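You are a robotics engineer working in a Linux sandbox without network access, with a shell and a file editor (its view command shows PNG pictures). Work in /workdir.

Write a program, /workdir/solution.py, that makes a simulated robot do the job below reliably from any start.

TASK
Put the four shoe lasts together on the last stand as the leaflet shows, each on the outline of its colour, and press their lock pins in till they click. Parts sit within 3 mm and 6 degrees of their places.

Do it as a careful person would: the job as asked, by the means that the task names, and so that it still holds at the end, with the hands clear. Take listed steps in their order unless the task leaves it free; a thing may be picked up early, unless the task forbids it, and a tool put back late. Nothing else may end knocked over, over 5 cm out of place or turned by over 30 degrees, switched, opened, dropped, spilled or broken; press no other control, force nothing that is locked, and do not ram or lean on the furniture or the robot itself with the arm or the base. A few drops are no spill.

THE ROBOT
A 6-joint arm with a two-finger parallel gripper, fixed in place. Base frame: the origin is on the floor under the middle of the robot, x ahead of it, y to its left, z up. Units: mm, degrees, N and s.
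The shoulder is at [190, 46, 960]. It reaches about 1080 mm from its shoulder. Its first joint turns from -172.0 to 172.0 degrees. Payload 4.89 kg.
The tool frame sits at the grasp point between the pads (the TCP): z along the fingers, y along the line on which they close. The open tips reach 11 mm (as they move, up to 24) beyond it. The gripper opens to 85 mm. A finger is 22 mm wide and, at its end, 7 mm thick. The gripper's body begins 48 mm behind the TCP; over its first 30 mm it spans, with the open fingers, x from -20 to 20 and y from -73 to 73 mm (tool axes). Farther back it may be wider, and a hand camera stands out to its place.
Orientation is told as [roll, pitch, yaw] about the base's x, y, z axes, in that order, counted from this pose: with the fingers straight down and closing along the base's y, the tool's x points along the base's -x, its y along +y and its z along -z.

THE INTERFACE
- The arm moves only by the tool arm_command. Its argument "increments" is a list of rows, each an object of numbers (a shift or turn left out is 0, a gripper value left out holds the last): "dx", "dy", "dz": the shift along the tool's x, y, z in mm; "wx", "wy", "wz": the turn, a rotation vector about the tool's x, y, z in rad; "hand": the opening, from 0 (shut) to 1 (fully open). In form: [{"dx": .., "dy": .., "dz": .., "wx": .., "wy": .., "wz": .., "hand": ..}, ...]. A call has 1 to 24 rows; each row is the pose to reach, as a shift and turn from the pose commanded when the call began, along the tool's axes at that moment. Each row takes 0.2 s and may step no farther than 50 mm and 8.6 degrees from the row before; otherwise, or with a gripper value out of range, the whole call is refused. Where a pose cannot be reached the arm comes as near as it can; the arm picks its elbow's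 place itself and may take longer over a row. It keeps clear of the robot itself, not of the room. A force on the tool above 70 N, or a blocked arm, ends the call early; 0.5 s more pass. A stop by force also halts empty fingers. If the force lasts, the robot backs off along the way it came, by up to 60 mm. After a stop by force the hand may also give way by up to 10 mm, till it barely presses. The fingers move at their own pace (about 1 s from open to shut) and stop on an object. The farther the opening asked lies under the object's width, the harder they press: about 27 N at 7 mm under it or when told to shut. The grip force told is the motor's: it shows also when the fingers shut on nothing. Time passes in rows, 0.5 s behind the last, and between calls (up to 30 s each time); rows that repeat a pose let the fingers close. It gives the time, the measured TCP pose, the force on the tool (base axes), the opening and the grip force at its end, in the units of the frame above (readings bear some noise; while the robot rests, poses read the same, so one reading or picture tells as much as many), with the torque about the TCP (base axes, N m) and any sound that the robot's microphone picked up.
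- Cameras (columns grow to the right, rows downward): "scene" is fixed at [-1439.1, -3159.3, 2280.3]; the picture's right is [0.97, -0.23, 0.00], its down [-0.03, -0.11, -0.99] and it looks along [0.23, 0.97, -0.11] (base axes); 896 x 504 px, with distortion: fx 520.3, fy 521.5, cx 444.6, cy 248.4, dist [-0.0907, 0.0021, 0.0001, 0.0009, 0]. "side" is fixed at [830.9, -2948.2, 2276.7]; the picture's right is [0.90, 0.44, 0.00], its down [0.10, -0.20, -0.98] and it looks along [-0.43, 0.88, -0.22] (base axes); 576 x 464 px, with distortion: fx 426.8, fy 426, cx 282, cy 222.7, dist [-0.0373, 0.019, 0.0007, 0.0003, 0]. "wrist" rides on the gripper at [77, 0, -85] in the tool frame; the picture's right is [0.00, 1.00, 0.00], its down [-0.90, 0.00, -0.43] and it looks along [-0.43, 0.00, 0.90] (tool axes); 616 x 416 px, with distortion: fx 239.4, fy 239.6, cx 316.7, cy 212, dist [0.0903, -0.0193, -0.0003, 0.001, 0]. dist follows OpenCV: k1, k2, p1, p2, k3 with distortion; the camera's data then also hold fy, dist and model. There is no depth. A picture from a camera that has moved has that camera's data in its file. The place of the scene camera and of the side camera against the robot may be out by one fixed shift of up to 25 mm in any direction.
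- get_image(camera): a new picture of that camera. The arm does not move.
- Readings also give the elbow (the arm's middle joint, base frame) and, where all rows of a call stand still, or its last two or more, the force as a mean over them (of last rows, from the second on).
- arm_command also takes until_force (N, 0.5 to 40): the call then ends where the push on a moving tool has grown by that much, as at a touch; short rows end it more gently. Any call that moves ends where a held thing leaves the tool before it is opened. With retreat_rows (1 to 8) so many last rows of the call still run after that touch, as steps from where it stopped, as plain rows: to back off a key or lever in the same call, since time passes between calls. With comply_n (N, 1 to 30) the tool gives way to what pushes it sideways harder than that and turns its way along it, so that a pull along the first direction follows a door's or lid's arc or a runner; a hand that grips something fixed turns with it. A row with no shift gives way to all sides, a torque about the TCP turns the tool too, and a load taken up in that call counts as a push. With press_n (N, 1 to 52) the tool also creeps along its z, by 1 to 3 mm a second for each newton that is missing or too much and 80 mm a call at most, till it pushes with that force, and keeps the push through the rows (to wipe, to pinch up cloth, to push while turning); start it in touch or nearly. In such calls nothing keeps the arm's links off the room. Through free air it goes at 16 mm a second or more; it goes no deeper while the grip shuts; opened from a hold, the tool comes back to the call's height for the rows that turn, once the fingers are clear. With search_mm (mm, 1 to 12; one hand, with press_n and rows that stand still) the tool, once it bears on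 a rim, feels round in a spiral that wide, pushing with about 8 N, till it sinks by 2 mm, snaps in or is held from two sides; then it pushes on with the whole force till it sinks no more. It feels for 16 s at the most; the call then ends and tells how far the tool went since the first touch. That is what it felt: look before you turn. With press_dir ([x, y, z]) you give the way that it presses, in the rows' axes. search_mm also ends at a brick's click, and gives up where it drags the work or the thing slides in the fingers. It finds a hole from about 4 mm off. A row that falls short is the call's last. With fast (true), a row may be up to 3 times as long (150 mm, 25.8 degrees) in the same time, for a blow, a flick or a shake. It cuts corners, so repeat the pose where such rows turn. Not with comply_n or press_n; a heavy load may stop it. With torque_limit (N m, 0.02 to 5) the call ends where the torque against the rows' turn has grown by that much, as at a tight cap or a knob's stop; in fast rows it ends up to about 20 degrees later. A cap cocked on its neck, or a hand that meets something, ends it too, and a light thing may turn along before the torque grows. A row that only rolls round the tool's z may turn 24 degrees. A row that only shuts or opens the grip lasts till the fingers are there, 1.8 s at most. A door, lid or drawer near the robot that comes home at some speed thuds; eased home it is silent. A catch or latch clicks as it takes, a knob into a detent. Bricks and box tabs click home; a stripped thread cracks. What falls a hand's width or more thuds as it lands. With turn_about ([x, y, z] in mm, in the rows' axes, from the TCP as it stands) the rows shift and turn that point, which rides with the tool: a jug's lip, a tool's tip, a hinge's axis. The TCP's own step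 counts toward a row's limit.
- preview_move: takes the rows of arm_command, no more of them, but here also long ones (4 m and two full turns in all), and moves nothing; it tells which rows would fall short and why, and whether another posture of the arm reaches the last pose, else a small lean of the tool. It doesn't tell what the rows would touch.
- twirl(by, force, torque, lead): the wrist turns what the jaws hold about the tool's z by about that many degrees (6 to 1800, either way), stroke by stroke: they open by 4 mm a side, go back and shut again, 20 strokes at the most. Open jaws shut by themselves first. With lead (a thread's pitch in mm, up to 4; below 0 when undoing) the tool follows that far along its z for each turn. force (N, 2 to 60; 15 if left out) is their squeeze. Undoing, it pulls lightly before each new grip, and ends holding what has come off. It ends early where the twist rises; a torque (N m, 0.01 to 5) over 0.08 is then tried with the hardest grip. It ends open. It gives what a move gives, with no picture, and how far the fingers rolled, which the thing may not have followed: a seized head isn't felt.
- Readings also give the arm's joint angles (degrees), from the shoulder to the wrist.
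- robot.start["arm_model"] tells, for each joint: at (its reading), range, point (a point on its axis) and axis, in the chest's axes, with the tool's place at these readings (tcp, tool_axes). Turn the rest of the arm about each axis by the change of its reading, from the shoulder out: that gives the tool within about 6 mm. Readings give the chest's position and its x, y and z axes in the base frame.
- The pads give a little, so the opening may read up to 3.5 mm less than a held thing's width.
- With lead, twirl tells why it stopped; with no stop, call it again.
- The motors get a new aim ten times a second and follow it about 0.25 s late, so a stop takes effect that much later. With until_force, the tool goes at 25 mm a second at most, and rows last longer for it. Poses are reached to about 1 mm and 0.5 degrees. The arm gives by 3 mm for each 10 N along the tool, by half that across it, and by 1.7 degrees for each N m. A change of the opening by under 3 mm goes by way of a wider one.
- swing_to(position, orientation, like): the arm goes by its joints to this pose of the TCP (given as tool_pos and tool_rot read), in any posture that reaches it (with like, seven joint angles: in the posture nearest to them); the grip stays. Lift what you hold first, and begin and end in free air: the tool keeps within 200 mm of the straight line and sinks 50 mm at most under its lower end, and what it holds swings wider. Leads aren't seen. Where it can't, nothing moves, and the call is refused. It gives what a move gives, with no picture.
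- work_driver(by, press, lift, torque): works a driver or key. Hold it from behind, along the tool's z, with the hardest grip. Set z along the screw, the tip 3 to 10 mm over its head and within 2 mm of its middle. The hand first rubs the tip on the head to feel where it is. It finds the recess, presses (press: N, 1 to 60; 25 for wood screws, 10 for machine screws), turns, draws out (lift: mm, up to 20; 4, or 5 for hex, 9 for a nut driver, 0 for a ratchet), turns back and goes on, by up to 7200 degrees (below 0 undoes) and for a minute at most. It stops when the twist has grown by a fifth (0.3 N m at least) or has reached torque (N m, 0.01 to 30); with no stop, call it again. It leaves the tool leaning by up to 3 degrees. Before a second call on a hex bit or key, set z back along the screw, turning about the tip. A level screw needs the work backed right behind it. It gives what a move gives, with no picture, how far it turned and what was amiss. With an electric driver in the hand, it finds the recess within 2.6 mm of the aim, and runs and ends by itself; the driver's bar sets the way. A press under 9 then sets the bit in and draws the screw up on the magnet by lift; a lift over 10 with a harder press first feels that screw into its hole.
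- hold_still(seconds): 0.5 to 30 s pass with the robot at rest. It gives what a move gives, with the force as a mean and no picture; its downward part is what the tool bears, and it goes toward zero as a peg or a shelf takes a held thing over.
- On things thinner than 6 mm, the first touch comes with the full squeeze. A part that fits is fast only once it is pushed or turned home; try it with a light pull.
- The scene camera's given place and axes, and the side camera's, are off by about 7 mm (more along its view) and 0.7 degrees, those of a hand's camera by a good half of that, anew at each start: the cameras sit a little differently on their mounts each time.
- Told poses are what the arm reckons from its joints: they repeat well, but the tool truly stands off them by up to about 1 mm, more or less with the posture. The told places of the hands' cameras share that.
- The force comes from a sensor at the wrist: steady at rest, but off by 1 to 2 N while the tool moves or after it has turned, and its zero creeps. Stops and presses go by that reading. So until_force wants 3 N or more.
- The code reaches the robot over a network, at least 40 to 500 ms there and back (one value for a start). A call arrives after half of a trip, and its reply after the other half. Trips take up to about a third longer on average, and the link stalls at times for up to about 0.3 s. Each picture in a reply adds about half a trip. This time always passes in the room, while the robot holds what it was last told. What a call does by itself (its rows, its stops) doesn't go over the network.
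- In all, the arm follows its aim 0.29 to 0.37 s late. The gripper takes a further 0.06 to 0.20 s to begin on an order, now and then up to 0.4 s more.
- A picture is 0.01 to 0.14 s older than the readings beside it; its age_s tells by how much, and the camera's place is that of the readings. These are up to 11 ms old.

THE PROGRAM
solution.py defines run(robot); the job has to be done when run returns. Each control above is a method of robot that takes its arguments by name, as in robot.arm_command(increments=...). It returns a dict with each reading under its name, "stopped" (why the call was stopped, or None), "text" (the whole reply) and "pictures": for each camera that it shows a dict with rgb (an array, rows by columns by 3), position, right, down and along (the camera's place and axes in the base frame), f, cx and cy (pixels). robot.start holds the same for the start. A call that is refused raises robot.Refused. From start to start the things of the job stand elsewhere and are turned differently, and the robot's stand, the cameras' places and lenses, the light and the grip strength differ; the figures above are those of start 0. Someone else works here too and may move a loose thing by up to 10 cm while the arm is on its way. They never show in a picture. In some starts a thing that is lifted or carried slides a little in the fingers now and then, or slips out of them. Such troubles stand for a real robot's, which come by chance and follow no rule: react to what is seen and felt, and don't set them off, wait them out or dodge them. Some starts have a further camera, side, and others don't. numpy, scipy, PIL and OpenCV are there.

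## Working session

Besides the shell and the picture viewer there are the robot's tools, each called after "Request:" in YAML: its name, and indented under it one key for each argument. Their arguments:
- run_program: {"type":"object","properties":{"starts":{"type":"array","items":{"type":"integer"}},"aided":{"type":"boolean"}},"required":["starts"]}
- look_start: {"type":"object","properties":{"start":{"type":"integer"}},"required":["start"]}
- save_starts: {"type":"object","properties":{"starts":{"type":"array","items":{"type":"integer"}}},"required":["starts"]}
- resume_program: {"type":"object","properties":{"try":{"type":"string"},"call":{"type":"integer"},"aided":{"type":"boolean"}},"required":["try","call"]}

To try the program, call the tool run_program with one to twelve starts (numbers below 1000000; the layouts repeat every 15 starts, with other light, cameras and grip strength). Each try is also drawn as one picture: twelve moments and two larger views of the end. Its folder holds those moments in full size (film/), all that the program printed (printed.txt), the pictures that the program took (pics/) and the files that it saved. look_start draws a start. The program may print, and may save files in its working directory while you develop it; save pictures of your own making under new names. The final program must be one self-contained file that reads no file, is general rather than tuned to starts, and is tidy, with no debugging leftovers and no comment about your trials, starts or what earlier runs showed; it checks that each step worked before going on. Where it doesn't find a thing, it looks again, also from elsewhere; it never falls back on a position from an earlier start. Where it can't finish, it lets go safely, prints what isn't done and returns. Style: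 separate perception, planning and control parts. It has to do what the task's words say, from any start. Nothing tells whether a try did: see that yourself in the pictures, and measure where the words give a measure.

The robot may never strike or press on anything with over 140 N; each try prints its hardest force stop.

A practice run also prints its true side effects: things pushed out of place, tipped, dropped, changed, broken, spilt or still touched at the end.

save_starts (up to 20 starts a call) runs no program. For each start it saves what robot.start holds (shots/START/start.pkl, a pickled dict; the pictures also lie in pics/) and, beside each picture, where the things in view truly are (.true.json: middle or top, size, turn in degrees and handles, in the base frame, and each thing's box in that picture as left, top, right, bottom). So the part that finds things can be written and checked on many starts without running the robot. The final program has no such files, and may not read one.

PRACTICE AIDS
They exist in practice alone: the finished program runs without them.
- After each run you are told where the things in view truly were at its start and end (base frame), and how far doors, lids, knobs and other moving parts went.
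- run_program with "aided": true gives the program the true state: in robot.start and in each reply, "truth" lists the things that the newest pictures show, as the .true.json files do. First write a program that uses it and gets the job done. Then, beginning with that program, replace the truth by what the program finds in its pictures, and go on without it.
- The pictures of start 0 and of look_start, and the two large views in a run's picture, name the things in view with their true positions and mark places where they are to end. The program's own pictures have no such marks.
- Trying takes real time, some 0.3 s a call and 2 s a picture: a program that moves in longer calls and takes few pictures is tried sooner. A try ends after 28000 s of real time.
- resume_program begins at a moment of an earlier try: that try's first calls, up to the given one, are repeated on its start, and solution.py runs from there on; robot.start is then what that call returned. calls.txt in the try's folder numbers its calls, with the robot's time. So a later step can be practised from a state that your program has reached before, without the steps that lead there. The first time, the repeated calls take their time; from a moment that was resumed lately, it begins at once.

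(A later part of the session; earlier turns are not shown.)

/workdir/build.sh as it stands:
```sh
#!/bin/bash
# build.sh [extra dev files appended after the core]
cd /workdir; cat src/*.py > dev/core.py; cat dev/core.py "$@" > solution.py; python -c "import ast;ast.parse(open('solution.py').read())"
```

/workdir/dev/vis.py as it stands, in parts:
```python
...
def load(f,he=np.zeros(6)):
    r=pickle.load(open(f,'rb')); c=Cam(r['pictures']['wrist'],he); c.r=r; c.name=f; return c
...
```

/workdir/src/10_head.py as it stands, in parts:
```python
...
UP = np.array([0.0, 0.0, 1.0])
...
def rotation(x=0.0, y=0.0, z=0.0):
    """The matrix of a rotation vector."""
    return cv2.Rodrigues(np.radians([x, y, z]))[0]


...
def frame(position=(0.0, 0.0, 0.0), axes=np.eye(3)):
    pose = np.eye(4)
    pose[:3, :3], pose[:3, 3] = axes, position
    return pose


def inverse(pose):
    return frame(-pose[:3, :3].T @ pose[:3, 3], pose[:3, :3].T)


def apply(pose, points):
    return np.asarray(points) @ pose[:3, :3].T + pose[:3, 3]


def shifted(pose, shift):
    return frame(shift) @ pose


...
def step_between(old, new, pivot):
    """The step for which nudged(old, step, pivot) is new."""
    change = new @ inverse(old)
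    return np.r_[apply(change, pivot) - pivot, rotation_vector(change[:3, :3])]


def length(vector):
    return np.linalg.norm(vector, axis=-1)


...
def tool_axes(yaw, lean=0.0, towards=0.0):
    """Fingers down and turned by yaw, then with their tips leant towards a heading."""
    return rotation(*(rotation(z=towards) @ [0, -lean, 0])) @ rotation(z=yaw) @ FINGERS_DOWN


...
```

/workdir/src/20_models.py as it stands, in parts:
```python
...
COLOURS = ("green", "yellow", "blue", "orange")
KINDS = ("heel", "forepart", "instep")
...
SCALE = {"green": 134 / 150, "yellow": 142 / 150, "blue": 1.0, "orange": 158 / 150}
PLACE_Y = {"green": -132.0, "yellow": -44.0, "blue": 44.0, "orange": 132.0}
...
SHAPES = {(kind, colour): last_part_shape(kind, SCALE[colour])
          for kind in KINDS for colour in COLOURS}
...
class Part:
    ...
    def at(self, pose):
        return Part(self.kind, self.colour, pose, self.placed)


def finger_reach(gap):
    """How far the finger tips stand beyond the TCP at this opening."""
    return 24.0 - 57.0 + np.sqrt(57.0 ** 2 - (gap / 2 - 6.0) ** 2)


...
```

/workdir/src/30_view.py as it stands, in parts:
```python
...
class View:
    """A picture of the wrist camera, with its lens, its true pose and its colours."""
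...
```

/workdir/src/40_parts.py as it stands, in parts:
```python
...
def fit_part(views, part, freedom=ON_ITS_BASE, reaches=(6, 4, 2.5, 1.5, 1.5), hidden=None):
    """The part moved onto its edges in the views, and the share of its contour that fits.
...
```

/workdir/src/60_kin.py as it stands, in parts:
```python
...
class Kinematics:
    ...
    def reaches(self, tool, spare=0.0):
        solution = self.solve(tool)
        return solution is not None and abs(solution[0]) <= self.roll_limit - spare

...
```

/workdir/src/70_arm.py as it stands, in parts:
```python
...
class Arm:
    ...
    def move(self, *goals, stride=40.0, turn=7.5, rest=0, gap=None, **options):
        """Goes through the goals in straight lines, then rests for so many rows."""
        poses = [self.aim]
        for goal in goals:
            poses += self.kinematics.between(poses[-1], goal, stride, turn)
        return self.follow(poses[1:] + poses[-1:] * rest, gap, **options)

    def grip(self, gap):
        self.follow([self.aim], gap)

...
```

```bash
cd /workdir && cat src/60_kin.py src/70_arm.py dev/base.py dev/vis.py dev/mont.py dev/t3.py
```

```text
# ======================================================================================
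# Planning: the arm's reach
# ======================================================================================

class Kinematics:
    """Closed-form joint angles of the arm in its elbow-up posture."""

    def __init__(self, start):
        model = start["arm_model"]
        point, axis = np.array(model["point"]), np.array(model["axis"])
        self.base = np.array(start["chest position"]) + point[0]
        self.upper_arm = length(np.cross(point[3] - point[1], axis[1]))
        self.forearm = length(np.cross(point[4] - point[3], axis[1]))
        self.side_offset = (point[5] - point[0]) @ axis[1]
        self.wrist_link = abs((point[6] - point[5]) @ axis[5])
        self.hand_length = (np.array(model["tcp"]) - point[5]) @ axis[6]
        self.roll_limit = model["range"][6][1] - 3.0

    def solve(self, tool):
        """The last joint's angle and points along the wrist and forearm, or None if out of reach."""
        x_axis, y_axis, z_axis = tool[:3, :3].T
        wrist = tool[:3, 3] - self.hand_length * z_axis - self.base
        if length(wrist[:2]) < 270:
            return None
        first = heading(wrist) - np.degrees(np.arcsin(self.side_offset / length(wrist[:2])))
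        ahead, left, _ = rotation(z=first).T
        link = unit(np.cross(z_axis, left))
        joint = wrist - self.wrist_link * link - self.side_offset * left
        a, b, span = self.upper_arm, self.forearm, length(joint)
        bend = np.degrees(np.arccos(np.clip((span ** 2 - a * a - b * b) / (2 * a * b), -1, 1)))
        if not 18 < bend < 152 or abs(z_axis @ left) > 0.93 or joint @ ahead < 150:
            return None
        raised = np.arctan2(joint[2], joint @ ahead) + np.arccos((span ** 2 + a * a - b * b) / (2 * a * span))
        elbow = a * (np.cos(raised) * ahead + np.sin(raised) * UP)
        roll = np.degrees(np.arctan2(y_axis @ link, -x_axis @ link))
        spots = [wrist, wrist - self.wrist_link * link, joint + 60 * left, joint,
                 0.75 * joint + 0.25 * elbow]
        return roll, np.array(spots) + self.base

    def reaches(self, tool, spare=0.0):
        solution = self.solve(tool)
        return solution is not None and abs(solution[0]) <= self.roll_limit - spare

    def bearing(self, position):
        """The heading of a place from the first joint's axis."""
        return heading(position - self.base)

    def neutral_yaw(self, position):
        """The yaw of a downward tool at which the last joint stands in its middle."""
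        distance = max(length((position - self.base)[:2]), 2 * self.side_offset)
        return self.bearing(position) - np.degrees(np.arcsin(self.side_offset / distance))

    def coordinates(self, tool):
        """Position, lean and yaw; the yaw is unwrapped so that it tells the last joint's side."""
        lean = least_turn(-UP, tool[:3, 2])
        yaw = heading(-rotation(*lean).T @ tool[:3, 0])
        solution = self.solve(tool)
        near = self.neutral_yaw(tool[:3, 3]) - (solution[0] if solution else 0.0)
        return np.r_[tool[:3, 3], lean[:2], near + wrapped(yaw - near)]

    def between(self, start, goal, stride=40.0, turn=7.5):
        """Poses from just after start to goal that never roll the last joint past its stops."""
        a, b = self.coordinates(start), self.coordinates(goal)
        angle = length((b - a)[3:5]) + abs((b - a)[5])
        count = max(1, int(np.ceil(max(length((b - a)[:3]) / stride, angle / turn) - 1e-6)))
        return [frame(c[:3], rotation(c[3], c[4]) @ tool_axes(c[5]))
                for c in np.linspace(a, b, count + 1)[1:]]


def looking_at(target, axes, distance, slant=12.0):
    """The tool pose whose camera sees a target at this distance, slanted to the tool's z."""
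    ray = rotation(y=-slant) @ UP
    return frame(target - axes @ (CAMERA_ON_TOOL[:3, 3] + distance * ray), axes)


# ======================================================================================
# Control: the arm
# ======================================================================================

class Arm:
    """Sends poses to the robot and keeps its latest readings."""

    MOST_ROWS, FULL_GAP = 24, 85.0

    def __init__(self, robot):
        self.robot = robot
        self.kinematics = Kinematics(robot.start)
        self.mount_error = np.eye(4)
        self._read(robot.start)
        self.aim = self.pose

    def _read(self, reply):
        self.reply = reply
        axes = Rotation.from_euler("xyz", reply["tool_rot"], degrees=True).as_matrix()
        self.pose = frame(reply["tool_pos"], axes @ FINGERS_DOWN)
        self.force = np.array(reply.get("mean force", reply["contact_force"]), float)
        self.gap = float(reply["finger_gap"])

    def follow(self, poses, gap=None, **options):
        """Runs through the poses; tells whether the arm got to the end."""
        for first in range(0, len(poses), self.MOST_ROWS):
            batch = poses[first:first + self.MOST_ROWS]
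            rows = []
            for pose in batch:
                change = inverse(self.aim) @ pose
                values = np.r_[change[:3, 3], np.radians(rotation_vector(change[:3, :3]))]
                rows.append(dict(zip(("dx", "dy", "dz", "wx", "wy", "wz"), np.round(values, 6).tolist())))
                if gap is not None:
                    rows[-1]["hand"] = float(np.clip(gap / self.FULL_GAP, 0, 1))
            self._read(self.robot.arm_command(increments=rows, **options))
            if self.reply["stopped"] or "out of reach" in self.reply["text"]:
                self.aim = self.pose
                return False
            self.aim = batch[-1]
        return True

    def move(self, *goals, stride=40.0, turn=7.5, rest=0, gap=None, **options):
        """Goes through the goals in straight lines, then rests for so many rows."""
        poses = [self.aim]
        for goal in goals:
            poses += self.kinematics.between(poses[-1], goal, stride, turn)
        return self.follow(poses[1:] + poses[-1:] * rest, gap, **options)

    def grip(self, gap):
        self.follow([self.aim], gap)

    def look(self):
        picture = self.robot.get_image(camera="wrist")["pictures"]["wrist"]
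        return View(picture, self.gap, self.mount_error)


import numpy as np, cv2, pickle, os, time
from scipy.spatial.transform import Rotation as Rot
R0 = np.diag([-1.0, 1.0, -1.0])
def rot_of(rpy): return Rot.from_euler('xyz', rpy, degrees=True).as_matrix() @ R0
def rpy_of(R): return Rot.from_matrix(R @ R0).as_euler('xyz', degrees=True)
class Arm:
    def __init__(s, robot):
        s.r = robot; s.last = robot.start; s.sync(); s.n = 0; s.log=[]
    def sync(s):
        s.p = np.array(s.last['tool_pos'], float); s.R = rot_of(s.last['tool_rot'])
    def rows(s, poses):
        out = []
        for p, R, h in poses:
            d = s.R.T @ (p - s.p); w = Rot.from_matrix(s.R.T @ R).as_rotvec()
            row = dict(zip(('dx','dy','dz','wx','wy','wz'), map(float, [*d, *w])))
            if h is not None: row['hand'] = float(h)
            out.append(row)
        return out
    def move(s, p, R=None, hand=None, step=45, ang=8, hold=0, **kw):
        p = np.array(p, float); R = s.R if R is None else R
        w = Rot.from_matrix(s.R.T @ R).as_rotvec()
        n = int(max(1, np.ceil(np.linalg.norm(p - s.p)/step), np.ceil(np.degrees(np.linalg.norm(w))/ang)))
        poses = [(s.p + (p - s.p)*k/n, s.R @ Rot.from_rotvec(w*k/n).as_matrix(), hand) for k in range(1, n+1)]
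        poses += [poses[-1]]*hold
        while poses:
            c, poses = poses[:20], poses[20:]
            s.last = s.r.arm_command(increments=s.rows(c), **kw)
            s.p, s.R = c[-1][0], c[-1][1]
            if s.last['stopped']:
                print('STOP', s.last['stopped']); s.sync(); break
        return s.last
    def snap(s, name=None):
        r = s.r.get_image(camera='wrist')
        name = name or 'v%03d' % s.n; s.n += 1
        r['pose']=(s.last['tool_pos'],s.last['tool_rot']); r['cmd']=(s.p,s.R); r['gap']=s.last['finger_gap']; r['joints']=s.last['joint angles']
        pickle.dump(r, open(name + '.pkl', 'wb'))
        return r

CAM = np.array([77.0, 0, -84.5])
def look_pose(target, yaw, tilt, dist, off=15.0):
    R = rot_of([0, -tilt, yaw]); a = np.radians(off)
    ray = R @ np.array([-np.sin(a), 0, np.cos(a)])
    return np.array(target, float) - dist*ray - R @ CAM, R
def truth(r, name): return [t for t in r['truth'] if t['name'] == name]
import sys,pickle,cv2,numpy as np,glob
from scipy.spatial.transform import Rotation as Rot
from scipy.optimize import least_squares
from scipy import ndimage as ndi
class Cam:
    def __init__(s,c,he=np.zeros(6)):
        s.c=c; s.rgb=c['rgb']
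        M=np.array([c['right'],c['down'],c['along']]).T; U,_,V=np.linalg.svd(M); s.M0=U@V; s.p0=np.array(c['position'],float)
        s.set(he); s.K=np.array([[c['f'],0,c['cx']],[0,c['fy'],c['cy']],[0,0,1]]); s.d=np.array(c['dist'])
    def set(s,he):
        s.p=s.p0+s.M0@he[:3]; s.M=s.M0@Rot.from_rotvec(np.radians(he[3:6])).as_matrix(); s.off=np.zeros(2); s.sc=1
        if len(he)>6: s.off=he[6:8]; s.sc=1+he[8]/100
        return s
    def proj(s,P):
        q=(P-s.p)@s.M; x=q[...,0]/q[...,2]; y=q[...,1]/q[...,2]; r=np.minimum(x*x+y*y,4); k1,k2,p1,p2,_=s.d
        g=1+k1*r+k2*r*r
        return np.stack([s.sc*s.K[0,0]*(x*g+2*p1*x*y+p2*(r+2*x*x))+s.K[0,2], s.sc*s.K[1,1]*(y*g+p1*(r+2*y*y)+2*p2*x*y)+s.K[1,2]],-1)+s.off
    def rays(s,uv):
        uv=(np.asarray(uv,float)-s.off-s.K[:2,2])/s.sc+s.K[:2,2]
        n=cv2.undistortPointsIter(uv.reshape(-1,1,2),s.K,s.d,None,None,(3,30,1e-9))[:,0]
        return np.c_[n,np.ones(len(n))]@s.M.T
    def plane(s,uv,z):
        r=s.rays(uv); return s.p+r*((z-s.p[2])/r[:,2])[:,None]
    def rect(s,o,ex,ey,xs,ys):
        P=np.array(o,float)+xs[None,:,None]*np.array(ex)+ys[:,None,None]*np.array(ey)
        uv=s.proj(P).astype(np.float32); return cv2.remap(s.rgb,uv[...,0],uv[...,1],cv2.INTER_CUBIC)
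def load(f,he=np.zeros(6)):
    r=pickle.load(open(f,'rb')); c=Cam(r['pictures']['wrist'],he); c.r=r; c.name=f; return c
def grid(ims,cols,name='/workdir/m.png'):
    ims=list(ims)
    while len(ims)%cols: ims.append(ims[0]*0)
    cv2.imwrite(name,np.vstack([np.hstack(ims[i:i+cols]) for i in range(0,len(ims),cols)])[:,:,::-1])
import sys,pickle,cv2,numpy as np
# usage: mont.py cols scale rot files...
cols=int(sys.argv[1]); sc=float(sys.argv[2]); rot=int(sys.argv[3]); ims=[]
for f in sys.argv[4:]:
    if f.endswith('.pkl'): im=pickle.load(open(f,'rb'))['pictures']['wrist']['rgb'][:,:,::-1]
    else: im=cv2.imread(f)
    if rot: im=im[::-1,::-1]
    im=cv2.resize(im,None,fx=sc,fy=sc,interpolation=cv2.INTER_CUBIC if sc>=1 else cv2.INTER_AREA)
    cv2.putText(im,f.split('/')[-1][:-4],(5,15),0,0.5,(0,0,255),1)
    if ims and im.shape!=ims[0].shape: im=cv2.resize(im,ims[0].shape[1::-1])
    ims.append(im)
while len(ims)%cols: ims.append(ims[0]*0)
cv2.imwrite('/workdir/m.png',np.vstack([np.hstack(ims[i:i+cols]) for i in range(0,len(ims),cols)]))
import time; t=time.time()
from core import *
import pickle,glob
print('import',time.time()-t)
np.set_printoptions(precision=2,suppress=True,linewidth=170)
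for k,s in SHAPES.items(): print(k,s.centre,len(s.cloud),len(s.dense))
kin=Kinematics(pickle.load(open('../shots/12/start.pkl','rb')))
for f in sorted(glob.glob('../runs/005_start12/*.pkl'))[::9]:
    r=pickle.load(open(f,'rb')); v=View(r['pictures']['wrist'],85); s=kin.solve(v.tool); print(r['joints'],s and round(s[0],1))
for i in range(15):
    s=pickle.load(open(f'../shots/{i}/start.pkl','rb')); t=time.time(); v=View(s['pictures']['wrist'],85); t1=time.time()
    st=find_stand(v,np.arange(690,820,12)); print(i,None if st is None else (st[:3,3],heading(st[:3,0])),t1-t,time.time()-t1)
    if i==12: S=st
vs=[View(pickle.load(open(f,'rb'))['pictures']['wrist'],85) for f in sorted(glob.glob('../runs/004_start12/stand*.pkl'))]
for sel in (range(15),[0,2,4,5,7,11,12],[1,3,5,6,9,10,12],[0,2,5,7,9,12]):
    t=time.time(); e,st=calibrate([vs[k] for k in sel],S); print(e[:3,3],rotation_vector(e[:3,:3]),st[:3,3],heading(st[:3,0]),np.degrees(st[:2,2]),time.time()-t)
ims=[]
for f in sorted(glob.glob('../runs/005_start12/hand*.pkl')):
    r=pickle.load(open(f,'rb')); v=View(r['pictures']['wrist'],r['gap'],e); im=v.rgb.copy(); im[grown(v.hand,1)&~v.hand]=(255,0,255); ims.append(im)
from vis import grid; grid(ims,3)
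```

```bash
cd /workdir && python dev/mont.py 3 1 0 $(for i in 0 1 2 3 4 5 6 7 8; do ls shots/$i/pics/*wrist.png; done) && ls shots/0 shots/0/pics && python - <<'E'
import json,glob
d=json.load(open(glob.glob('shots/0/pics/*scene.true.json')[0]))
print(type(d))
for t in (d if isinstance(d,list) else d.get('things',d)): print(t)
E
```

```text
shots/0:
pics
start.pkl

shots/0/pics:
000_scene.json
000_scene.png
000_scene.true.json
000_side.json
000_side.png
000_side.true.json
000_wrist.json
000_wrist.png
000_wrist.true.json
<class 'dict'>
{'name': 'green last heel', 'centre': [884.0, 290.0, 774.0], 'size': [40.0, 37.0, 68.0], 'yaw': 178.0, 'tilt': 0, 'foot_top_z': [740.0, 808.0]}
{'name': 'green last forepart', 'centre': [594.0, -535.0, 751.0], 'size': [103.0, 47.0, 22.0], 'yaw': 121.0, 'tilt': 0, 'foot_top_z': [740.0, 762.0], 'box': [654, 436, 671, 445]}
{'name': 'green instep block', 'centre': [805.0, 155.0, 763.0], 'size': [74.0, 39.0, 46.0], 'yaw': -59.0, 'tilt': 0, 'foot_top_z': [740.0, 786.0], 'box': [626, 389, 635, 398]}
{'name': 'yellow last heel', 'centre': [799.0, -341.0, 774.0], 'size': [42.0, 40.0, 68.0], 'yaw': 138.0, 'tilt': 0, 'foot_top_z': [740.0, 808.0], 'box': [666, 414, 674, 425]}
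{'name': 'yellow last forepart', 'centre': [681.0, 216.0, 751.0], 'size': [108.0, 50.0, 22.0], 'yaw': -90.0, 'tilt': 0, 'foot_top_z': [740.0, 762.0], 'box': [606, 390, 617, 398]}
{'name': 'yellow instep block', 'centre': [519.0, -346.0, 763.0], 'size': [78.0, 41.0, 46.0], 'yaw': -148.0, 'tilt': 0, 'foot_top_z': [740.0, 786.0], 'box': [631, 422, 640, 432]}
{'name': 'blue last heel', 'centre': [510.0, 345.0, 774.0], 'size': [45.0, 42.0, 68.0], 'yaw': 143.0, 'tilt': 0, 'foot_top_z': [740.0, 808.0], 'box': [580, 382, 586, 392]}
{'name': 'blue last forepart', 'centre': [739.0, -486.0, 751.0], 'size': [114.0, 53.0, 22.0], 'yaw': -19.0, 'tilt': 0, 'foot_top_z': [740.0, 762.0], 'box': [668, 430, 686, 437]}
{'name': 'blue instep block', 'centre': [777.0, 247.0, 763.0], 'size': [82.0, 44.0, 46.0], 'yaw': -16.0, 'tilt': 0, 'foot_top_z': [740.0, 786.0], 'box': [615, 387, 626, 394]}
{'name': 'orange last heel', 'centre': [604.0, -350.0, 774.0], 'size': [47.0, 44.0, 68.0], 'yaw': 100.0, 'tilt': 0, 'foot_top_z': [740.0, 808.0], 'box': [641, 417, 650, 429]}
{'name': 'orange last forepart', 'centre': [535.0, 168.0, 751.0], 'size': [119.0, 55.0, 22.0], 'yaw': -173.0, 'tilt': 0, 'foot_top_z': [740.0, 762.0], 'box': [591, 395, 605, 401]}
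{'name': 'orange instep block', 'centre': [919.0, -505.0, 763.0], 'size': [86.0, 46.0, 46.0], 'yaw': -118.0, 'tilt': 0, 'foot_top_z': [740.0, 786.0], 'box': [697, 423, 706, 436]}
{'name': 'lock pin', 'centre': [693.0, -274.0, 755.0], 'size': [25.0, 25.0, 31.0], 'yaw': -80.0, 'tilt': 35, 'foot_top_z': [733.0, 777.0]}
{'name': 'lock pin', 'centre': [574.0, -435.0, 755.0], 'size': [25.0, 25.0, 31.0], 'yaw': -104.0, 'tilt': 0, 'foot_top_z': [740.0, 771.0]}
```

View /workdir/m.png

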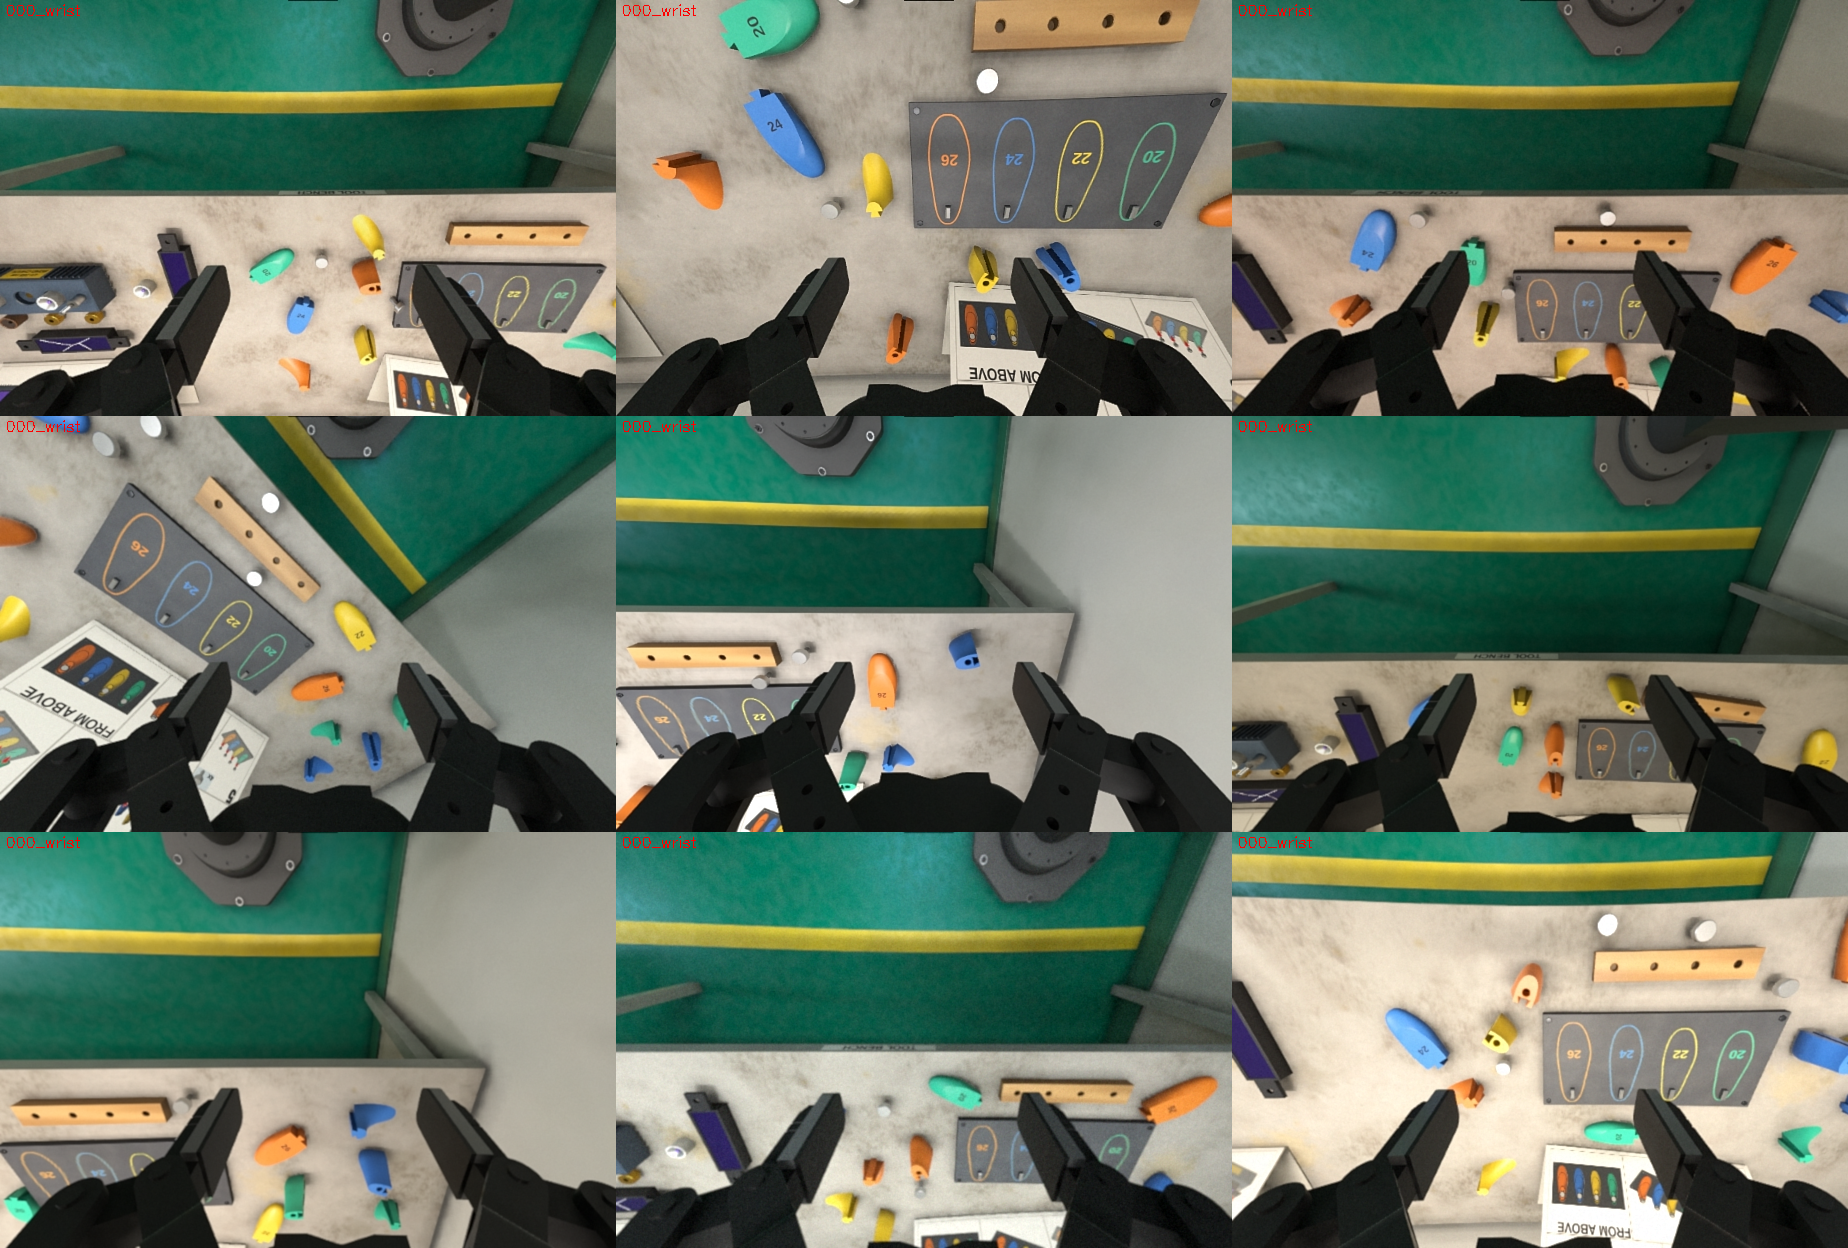

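```bash
cd /workdir && python - <<'E'
import json,glob
for i in (12,):
    seen={}
    for f in glob.glob(f'shots/{i}/pics/*.true.json'):
        d=json.load(open(f))
        for t in d['things']: seen[(t['name'],tuple(t['centre']))]=t
    print([k for k in d.keys()])
    for k,t in sorted(seen.items()): print(t['name'],t['centre'],t['yaw'],t['tilt'])
E
cat > dev/aid.py <<'E'


import pickle, time
np.set_printoptions(precision=2, suppress=True, linewidth=170)
NAMES = {"heel": "%s last heel", "forepart": "%s last forepart", "instep": "%s instep block"}
def true_parts(truth):
    out = []
    for t in truth:
        w = t['name'].split()
        if t['name'] == 'lock pin': kind, colour = 'pin', None
        elif w[0] in COLOURS and ('last' in w or 'instep' in w): colour = w[0]; kind = 'instep' if 'instep' in w else w[-1]
        else: continue
        if (kind, colour) not in SHAPES: continue
        pts = SHAPES[kind, colour].points; mid = (pts.min(0) + pts.max(0)) / 2
        R = rotation(z=t['yaw']); p = np.array(t['centre']) - R @ mid
        if t['tilt'] == 0: p[2] = t['foot_top_z'][0]
        q = Part(kind, colour, frame(p, R)); q.tilt = t['tilt']; out.append(q)
    return out
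class DevArm(Arm):
    n = 0
    def look(self, name=None):
        r = self.robot.get_image(camera="wrist")
        self.truth = r.get('truth', [])
        name = '%03d_%s' % (self.n, name or 'v'); self.n += 1
        pickle.dump(dict(pictures=r['pictures'], truth=self.truth, gap=self.gap, aim=self.aim, pose=self.pose, mount=self.mount_error), open(name + '.pkl', 'wb'))
        return View(r["pictures"]["wrist"], self.gap, self.mount_error)
E
cat > dev/e4.py <<'E'

def run(robot):
    arm = DevArm(robot); kin = arm.kinematics
    stand = frame((714.1, -85.7, 752.0), rotation(z=179.94))
    arm.mount_error = frame((-2.0, 0, -4.85), rotation(0.42, 0.38, -0.24))
    arm.move(frame((600, -80, 1100), tool_axes(0)), rest=1); arm.look('top')
    parts = true_parts(robot.start['truth']) + true_parts(arm.truth)
    def say(tag):
        r = arm.reply
        print(tag, 'pos', apply(inverse(stand), arm.pose[:3, 3]), 'err', step_between(arm.aim, arm.pose, arm.aim[:3, 3]), 'F', arm.force, 'T', r['ft_torque'], 'gap', arm.gap, r['grasp_force'], r['stopped'], r.get('sound'), 't', r['t'])
    for colour in ('orange',):
      for kind in KINDS + ('pin',):
        cands = [p for p in parts if p.kind == kind and p.colour in (colour, None)]
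        part = min(cands, key=lambda p: length(p.centre - [600, -80, 750]))
        s = SCALE[colour]
        goal = stand @ frame({'heel': (0, PLACE_Y[colour], 0), 'forepart': (0, PLACE_Y[colour], 0), 'instep': (0, PLACE_Y[colour], 22), 'pin': (-16.7, PLACE_Y[colour], 68 - 21)}[kind])
        width = {'heel': 40 * s, 'forepart': 52 * s, 'instep': 43 * s, 'pin': 25}[kind]
        tip = {'heel': (-20 * s, 0, 44), 'forepart': (42 * s, 0, 2), 'instep': (21, 0, 2), 'pin': (0, 0, 22)}[kind]
        yaws = (90, -90) if kind == 'heel' else (180, 0)
        grasps = [frame(np.array(tip) + UP * finger_reach(width), tool_axes(y)) for y in yaws]
        g = [g for g in grasps if kin.reaches(part.pose @ g, 5) and kin.reaches(goal @ g, 5)][0]
        pick = part.pose @ g
        arm.move(shifted(pick, UP * 200), shifted(pick, UP * 90), rest=1, gap=85)
        v = arm.look(kind + '_pre')
        if kind != 'pin':
            fit, share = fit_part([v], part); print('fit', step_between(part.pose, fit.pose, part.centre), share); part = fit
        pick = part.pose @ g
        arm.move(shifted(pick, UP * 30), pick, stride=20, rest=1, gap=width + 16); say('down')
        arm.look(kind + '_open')
        arm.grip(0); say('grip'); arm.look(kind + '_grip')
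        arm.move(shifted(pick, UP * 110), stride=25, rest=2); say('lift'); v = arm.look(kind + '_lift')
        rise = {'heel': 8, 'forepart': 68, 'instep': 46, 'pin': 21}[kind]
        hover = shifted(goal @ g, UP * (rise + 8))
        arm.move(frame((*hover[:2, 3], max(hover[2, 3], arm.aim[2, 3]) + 10), hover[:3, :3]), hover, stride=30, rest=2); say('hover')
        v = arm.look(kind + '_hover')
        held = part.at(v.tool @ inverse(g))
        if kind != 'pin':
            fit, share = fit_part([v], held, freedom=[1, 1, 0.3, 3, 3, 3]); print('inhand', step_between(held.pose, fit.pose, held.centre), share)
            g = inverse(fit.pose) @ v.tool
        hover = shifted(goal @ g, UP * (rise + 4))
        arm.move(hover, rest=2); say('hover2'); arm.look(kind + '_hover2')
        depth = 10 if kind != 'pin' else 8
        for k in range(4):
            ok = arm.move(shifted(goal @ g, UP * (rise - 1 - k * 2)), stride=5, until_force=8); say('in')
            if not ok: print(arm.reply['text']); break
        arm.look(kind + '_in')
        ok = arm.move(shifted(goal @ g, UP * -3), stride=5, until_force=8); say('seat')
        print(arm.reply['text'])
        arm.move(arm.aim, rest=2); say('rest')
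        arm.look(kind + '_seat')
        arm.grip(width + 10); say('open')
        arm.move(shifted(arm.aim, UP * 80), stride=20, rest=1); arm.look(kind + '_after')
        print([(t['centre'], t['yaw'], t['tilt'], t['foot_top_z']) for t in arm.truth if length(np.array(t['centre']) - goal[:3, 3]) < 70])
        if kind == 'pin':
            arm.grip(0)
            top = frame(apply(goal, (0, 0, 31 + 24)), arm.aim[:3, :3])
            arm.move(shifted(top, UP * 18), stride=20, rest=2); say('over')
            arm.move(shifted(top, UP * -3), stride=3, until_force=4); say('touch')
            for k in range(16):
                arm.move(shifted(arm.aim, -1.5 * UP), rest=2); say('press')
                if 'click' in arm.reply['text']: print(arm.reply['text'], list(arm.reply))
                if arm.force[2] > 45: break
            arm.move(shifted(arm.aim, UP * 60), stride=20, rest=1, gap=None); arm.grip(85); arm.look('pressed')
        arm.move(shifted(arm.aim, UP * 80))
E
./build.sh dev/aid.py dev/e4.py
```

```text
['time_s', 'things']
blue instep block [725.0, 163.0, 763.0] 143.0 0
blue last forepart [613.0, -509.0, 751.0] -98.0 0
blue last heel [542.0, 322.0, 774.0] 40.0 0
green instep block [823.0, 278.0, 763.0] -174.0 0
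green last forepart [952.0, -467.0, 751.0] 78.0 0
green last heel [523.0, 240.0, 774.0] -53.0 0
lock pin [511.0, -297.0, 755.0] 99.0 0
lock pin [576.0, -271.0, 755.0] -21.0 0
lock pin [629.0, -403.0, 755.0] -107.0 0
lock pin [803.0, -266.0, 755.0] 76.0 0
orange instep block [715.0, -518.0, 763.0] 44.0 0
orange last forepart [538.0, 141.0, 751.0] 4.0 0
orange last heel [510.0, -372.0, 774.0] -116.0 0
yellow instep block [716.0, -324.0, 763.0] 58.0 0
yellow last forepart [738.0, 422.0, 751.0] 180.0 0
yellow last heel [748.0, -406.0, 774.0] 87.0 0
```

Request:
run_program:
  starts: [12]
  aided: true

```text
start 12: the program ran to its end; ended at 209 s after 123 calls; force stops 0; side effects: none; picture: runs/006_start12/film.png
truly, at the start (base frame, mm): green last heel middle [523.0, 240.0, 774.0], turned -53.0 degrees; green last forepart middle [952.0, -467.0, 751.0], turned 78.0 degrees; green instep block middle [823.0, 278.0, 763.0], turned -174.0 degrees; yellow last heel middle [748.0, -406.0, 774.0], turned 87.0 degrees; yellow last forepart middle [738.0, 422.0, 751.0], turned 180.0 degrees; yellow instep block middle [716.0, -324.0, 763.0], turned 58.0 degrees; blue last heel middle [542.0, 322.0, 774.0], turned 40.0 degrees; blue last forepart middle [613.0, -509.0, 751.0], turned -98.0 degrees; blue instep block middle [725.0, 163.0, 763.0], turned 143.0 degrees; orange last heel middle [510.0, -372.0, 774.0], turned -116.0 degrees; orange last forepart middle [538.0, 141.0, 751.0], turned 4.0 degrees; orange instep block middle [715.0, -518.0, 763.0], turned 44.0 degrees; lock pin middle [511.0, -297.0, 755.0], turned 99.0 degrees; lock pin middle [576.0, -271.0, 755.0], turned -21.0 degrees; lock pin middle [629.0, -403.0, 755.0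], turned -107.0 degrees; lock pin middle [803.0, -266.0, 755.0], turned 76.0 degrees
truly, at the end (base frame, mm): green last heel middle [523.0, 240.0, 774.0], turned -53.0 degrees; green last forepart middle [952.0, -467.0, 751.0], turned 78.0 degrees; green instep block middle [823.0, 278.0, 763.0], turned -174.0 degrees; yellow last heel middle [748.0, -406.0, 774.0], turned 87.0 degrees; yellow last forepart middle [738.0, 422.0, 751.0], turned 180.0 degrees; yellow instep block middle [716.0, -324.0, 763.0], turned 58.0 degrees; blue last heel middle [542.0, 322.0, 774.0], turned 40.0 degrees; blue last forepart middle [613.0, -509.0, 751.0], turned -98.0 degrees; blue instep block middle [725.0, 163.0, 763.0], turned 143.0 degrees; orange last heel middle [518.0, -380.0, 774.0], turned -140.0 degrees; orange last forepart middle [543.0, 135.0, 751.0], turned 6.0 degrees; orange instep block middle [673.0, -218.0, 775.0], turned 180.0 degrees; lock pin middle [511.0, -297.0, 755.0], turned 99.0 degrees; lock pin middle [836.0, -218.0, 757.0], turned 0.0 degrees; lock pin middle [629.0, -403.0, 755.0], turned -107.0 degrees; lock pin middle [803.0, -266.0, 755.0], turned 76.0 degrees
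 0.    0.   -0.34] F [-0.9  0.2  0. ] T [-0.01, -0.13, 0.02] gap 0.0 19.3 None None t 174.7
press pos [-17.14 131.98  97.2 ] err [ 0.44  0.02 -0.3  -0.1   0.   -0.34] F [-0.41  0.16 -0.05] T [0.03, -0.04, 0.02] gap 0.0 19.5 None None t 176.5
press pos [-17.04 132.28  96.2 ] err [ 0.34 -0.28  0.2  -0.1   0.   -0.34] F [-0.68  0.21  0.11] T [0.0, -0.11, 0.02] gap 0.0 18.9 None None t 178.2
press pos [-16.74 132.08  94.  ] err [ 0.04 -0.08 -0.5   0.    0.   -0.34] F [-0.79  0.43  0.  ] T [-0.06, -0.07, 0.02] gap 0.0 19.7 None None t 179.9
press pos [-16.84 132.18  93.1 ] err [ 0.14 -0.18  0.1   0.    0.   -0.34] F [-0.92  0.62 -0.24] T [-0.06, -0.09, 0.02] gap 0.0 19.4 None None t 181.7
press pos [-16.84 132.08  91.  ] err [ 0.14 -0.08 -0.5   0.    0.   -0.34] F [-0.61  0.43 -0.56] T [-0.07, -0.13, 0.02] gap 0.0 19.1 None None t 183.4
press pos [-17.04 131.88  90.2 ] err [ 0.34  0.12  0.2   0.    0.   -0.34] F [-0.58  0.43 -0.11] T [-0.02, -0.09, 0.01] gap 0.0 19.5 None None t 185.1
press pos [-16.94 131.88  88.4 ] err [ 0.24  0.12 -0.1  -0.1   0.   -0.34] F [-0.46  0.15  0.01] T [0.02, -0.09, 0.02] gap 0.0 19.3 None None t 186.8
press pos [-16.94 132.18  87.5 ] err [ 0.24 -0.18  0.5  -0.1   0.   -0.34] F [-0.73  0.04  0.15] T [-0.05, -0.09, 0.03] gap 0.0 19.2 None None t 188.6
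press pos [-16.64 131.98  85.1 ] err [-0.06  0.02 -0.4  -0.1   0.   -0.34] F [-0.53  0.12  0.88] T [-0.01, -0.07, 0.05] gap 0.0 18.9 None None t 190.4
press pos [-16.74 132.18  84.1 ] err [ 0.04 -0.18  0.1  -0.1   0.   -0.34] F [-0.36  0.26  1.09] T [0.0, -0.04, 0.04] gap 0.0 19.3 None None t 192.1
press pos [-17.04 131.98  82.1 ] err [ 0.34  0.02 -0.4  -0.1   0.   -0.34] F [-0.14  0.22  1.09] T [-0.04, -0.05, 0.02] gap 0.0 19.7 None None t 193.8
press pos [-16.94 132.18  81.4 ] err [ 0.24 -0.18  0.4  -0.1   0.   -0.34] F [-0.27 -0.04  0.47] T [-0.03, -0.02, 0.03] gap 0.0 19.5 None None t 195.6
press pos [-17.04 132.18  79.3 ] err [ 0.34 -0.18 -0.2  -0.1   0.   -0.34] F [-0.32  0.24  0.  ] T [-0.03, -0.06, 0.02] gap 0.0 19.4 None None t 197.3
press pos [-16.94 132.08  78.3 ] err [ 0.24 -0.08  0.3  -0.1   0.   -0.34] F [-0.22 -0.02 -0.19] T [0.01, -0.07, 0.03] gap 0.0 19.9 None None t 198.9
press pos [-17.04 132.08  76.3 ] err [ 0.34 -0.08 -0.2  -0.1   0.   -0.34] F [-0.32 -0.09 -0.13] T [0.06, -0.07, 0.03] gap 0.0 19.1 None None t 200.6
press pos [-16.74 132.18  74.7 ] err [ 0.04 -0.18 -0.3  -0.1   0.   -0.34] F [-0.42 -0.02  0.11] T [-0.01, -0.04, 0.03] gap 0.0 19.7 None None t 202.3
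```

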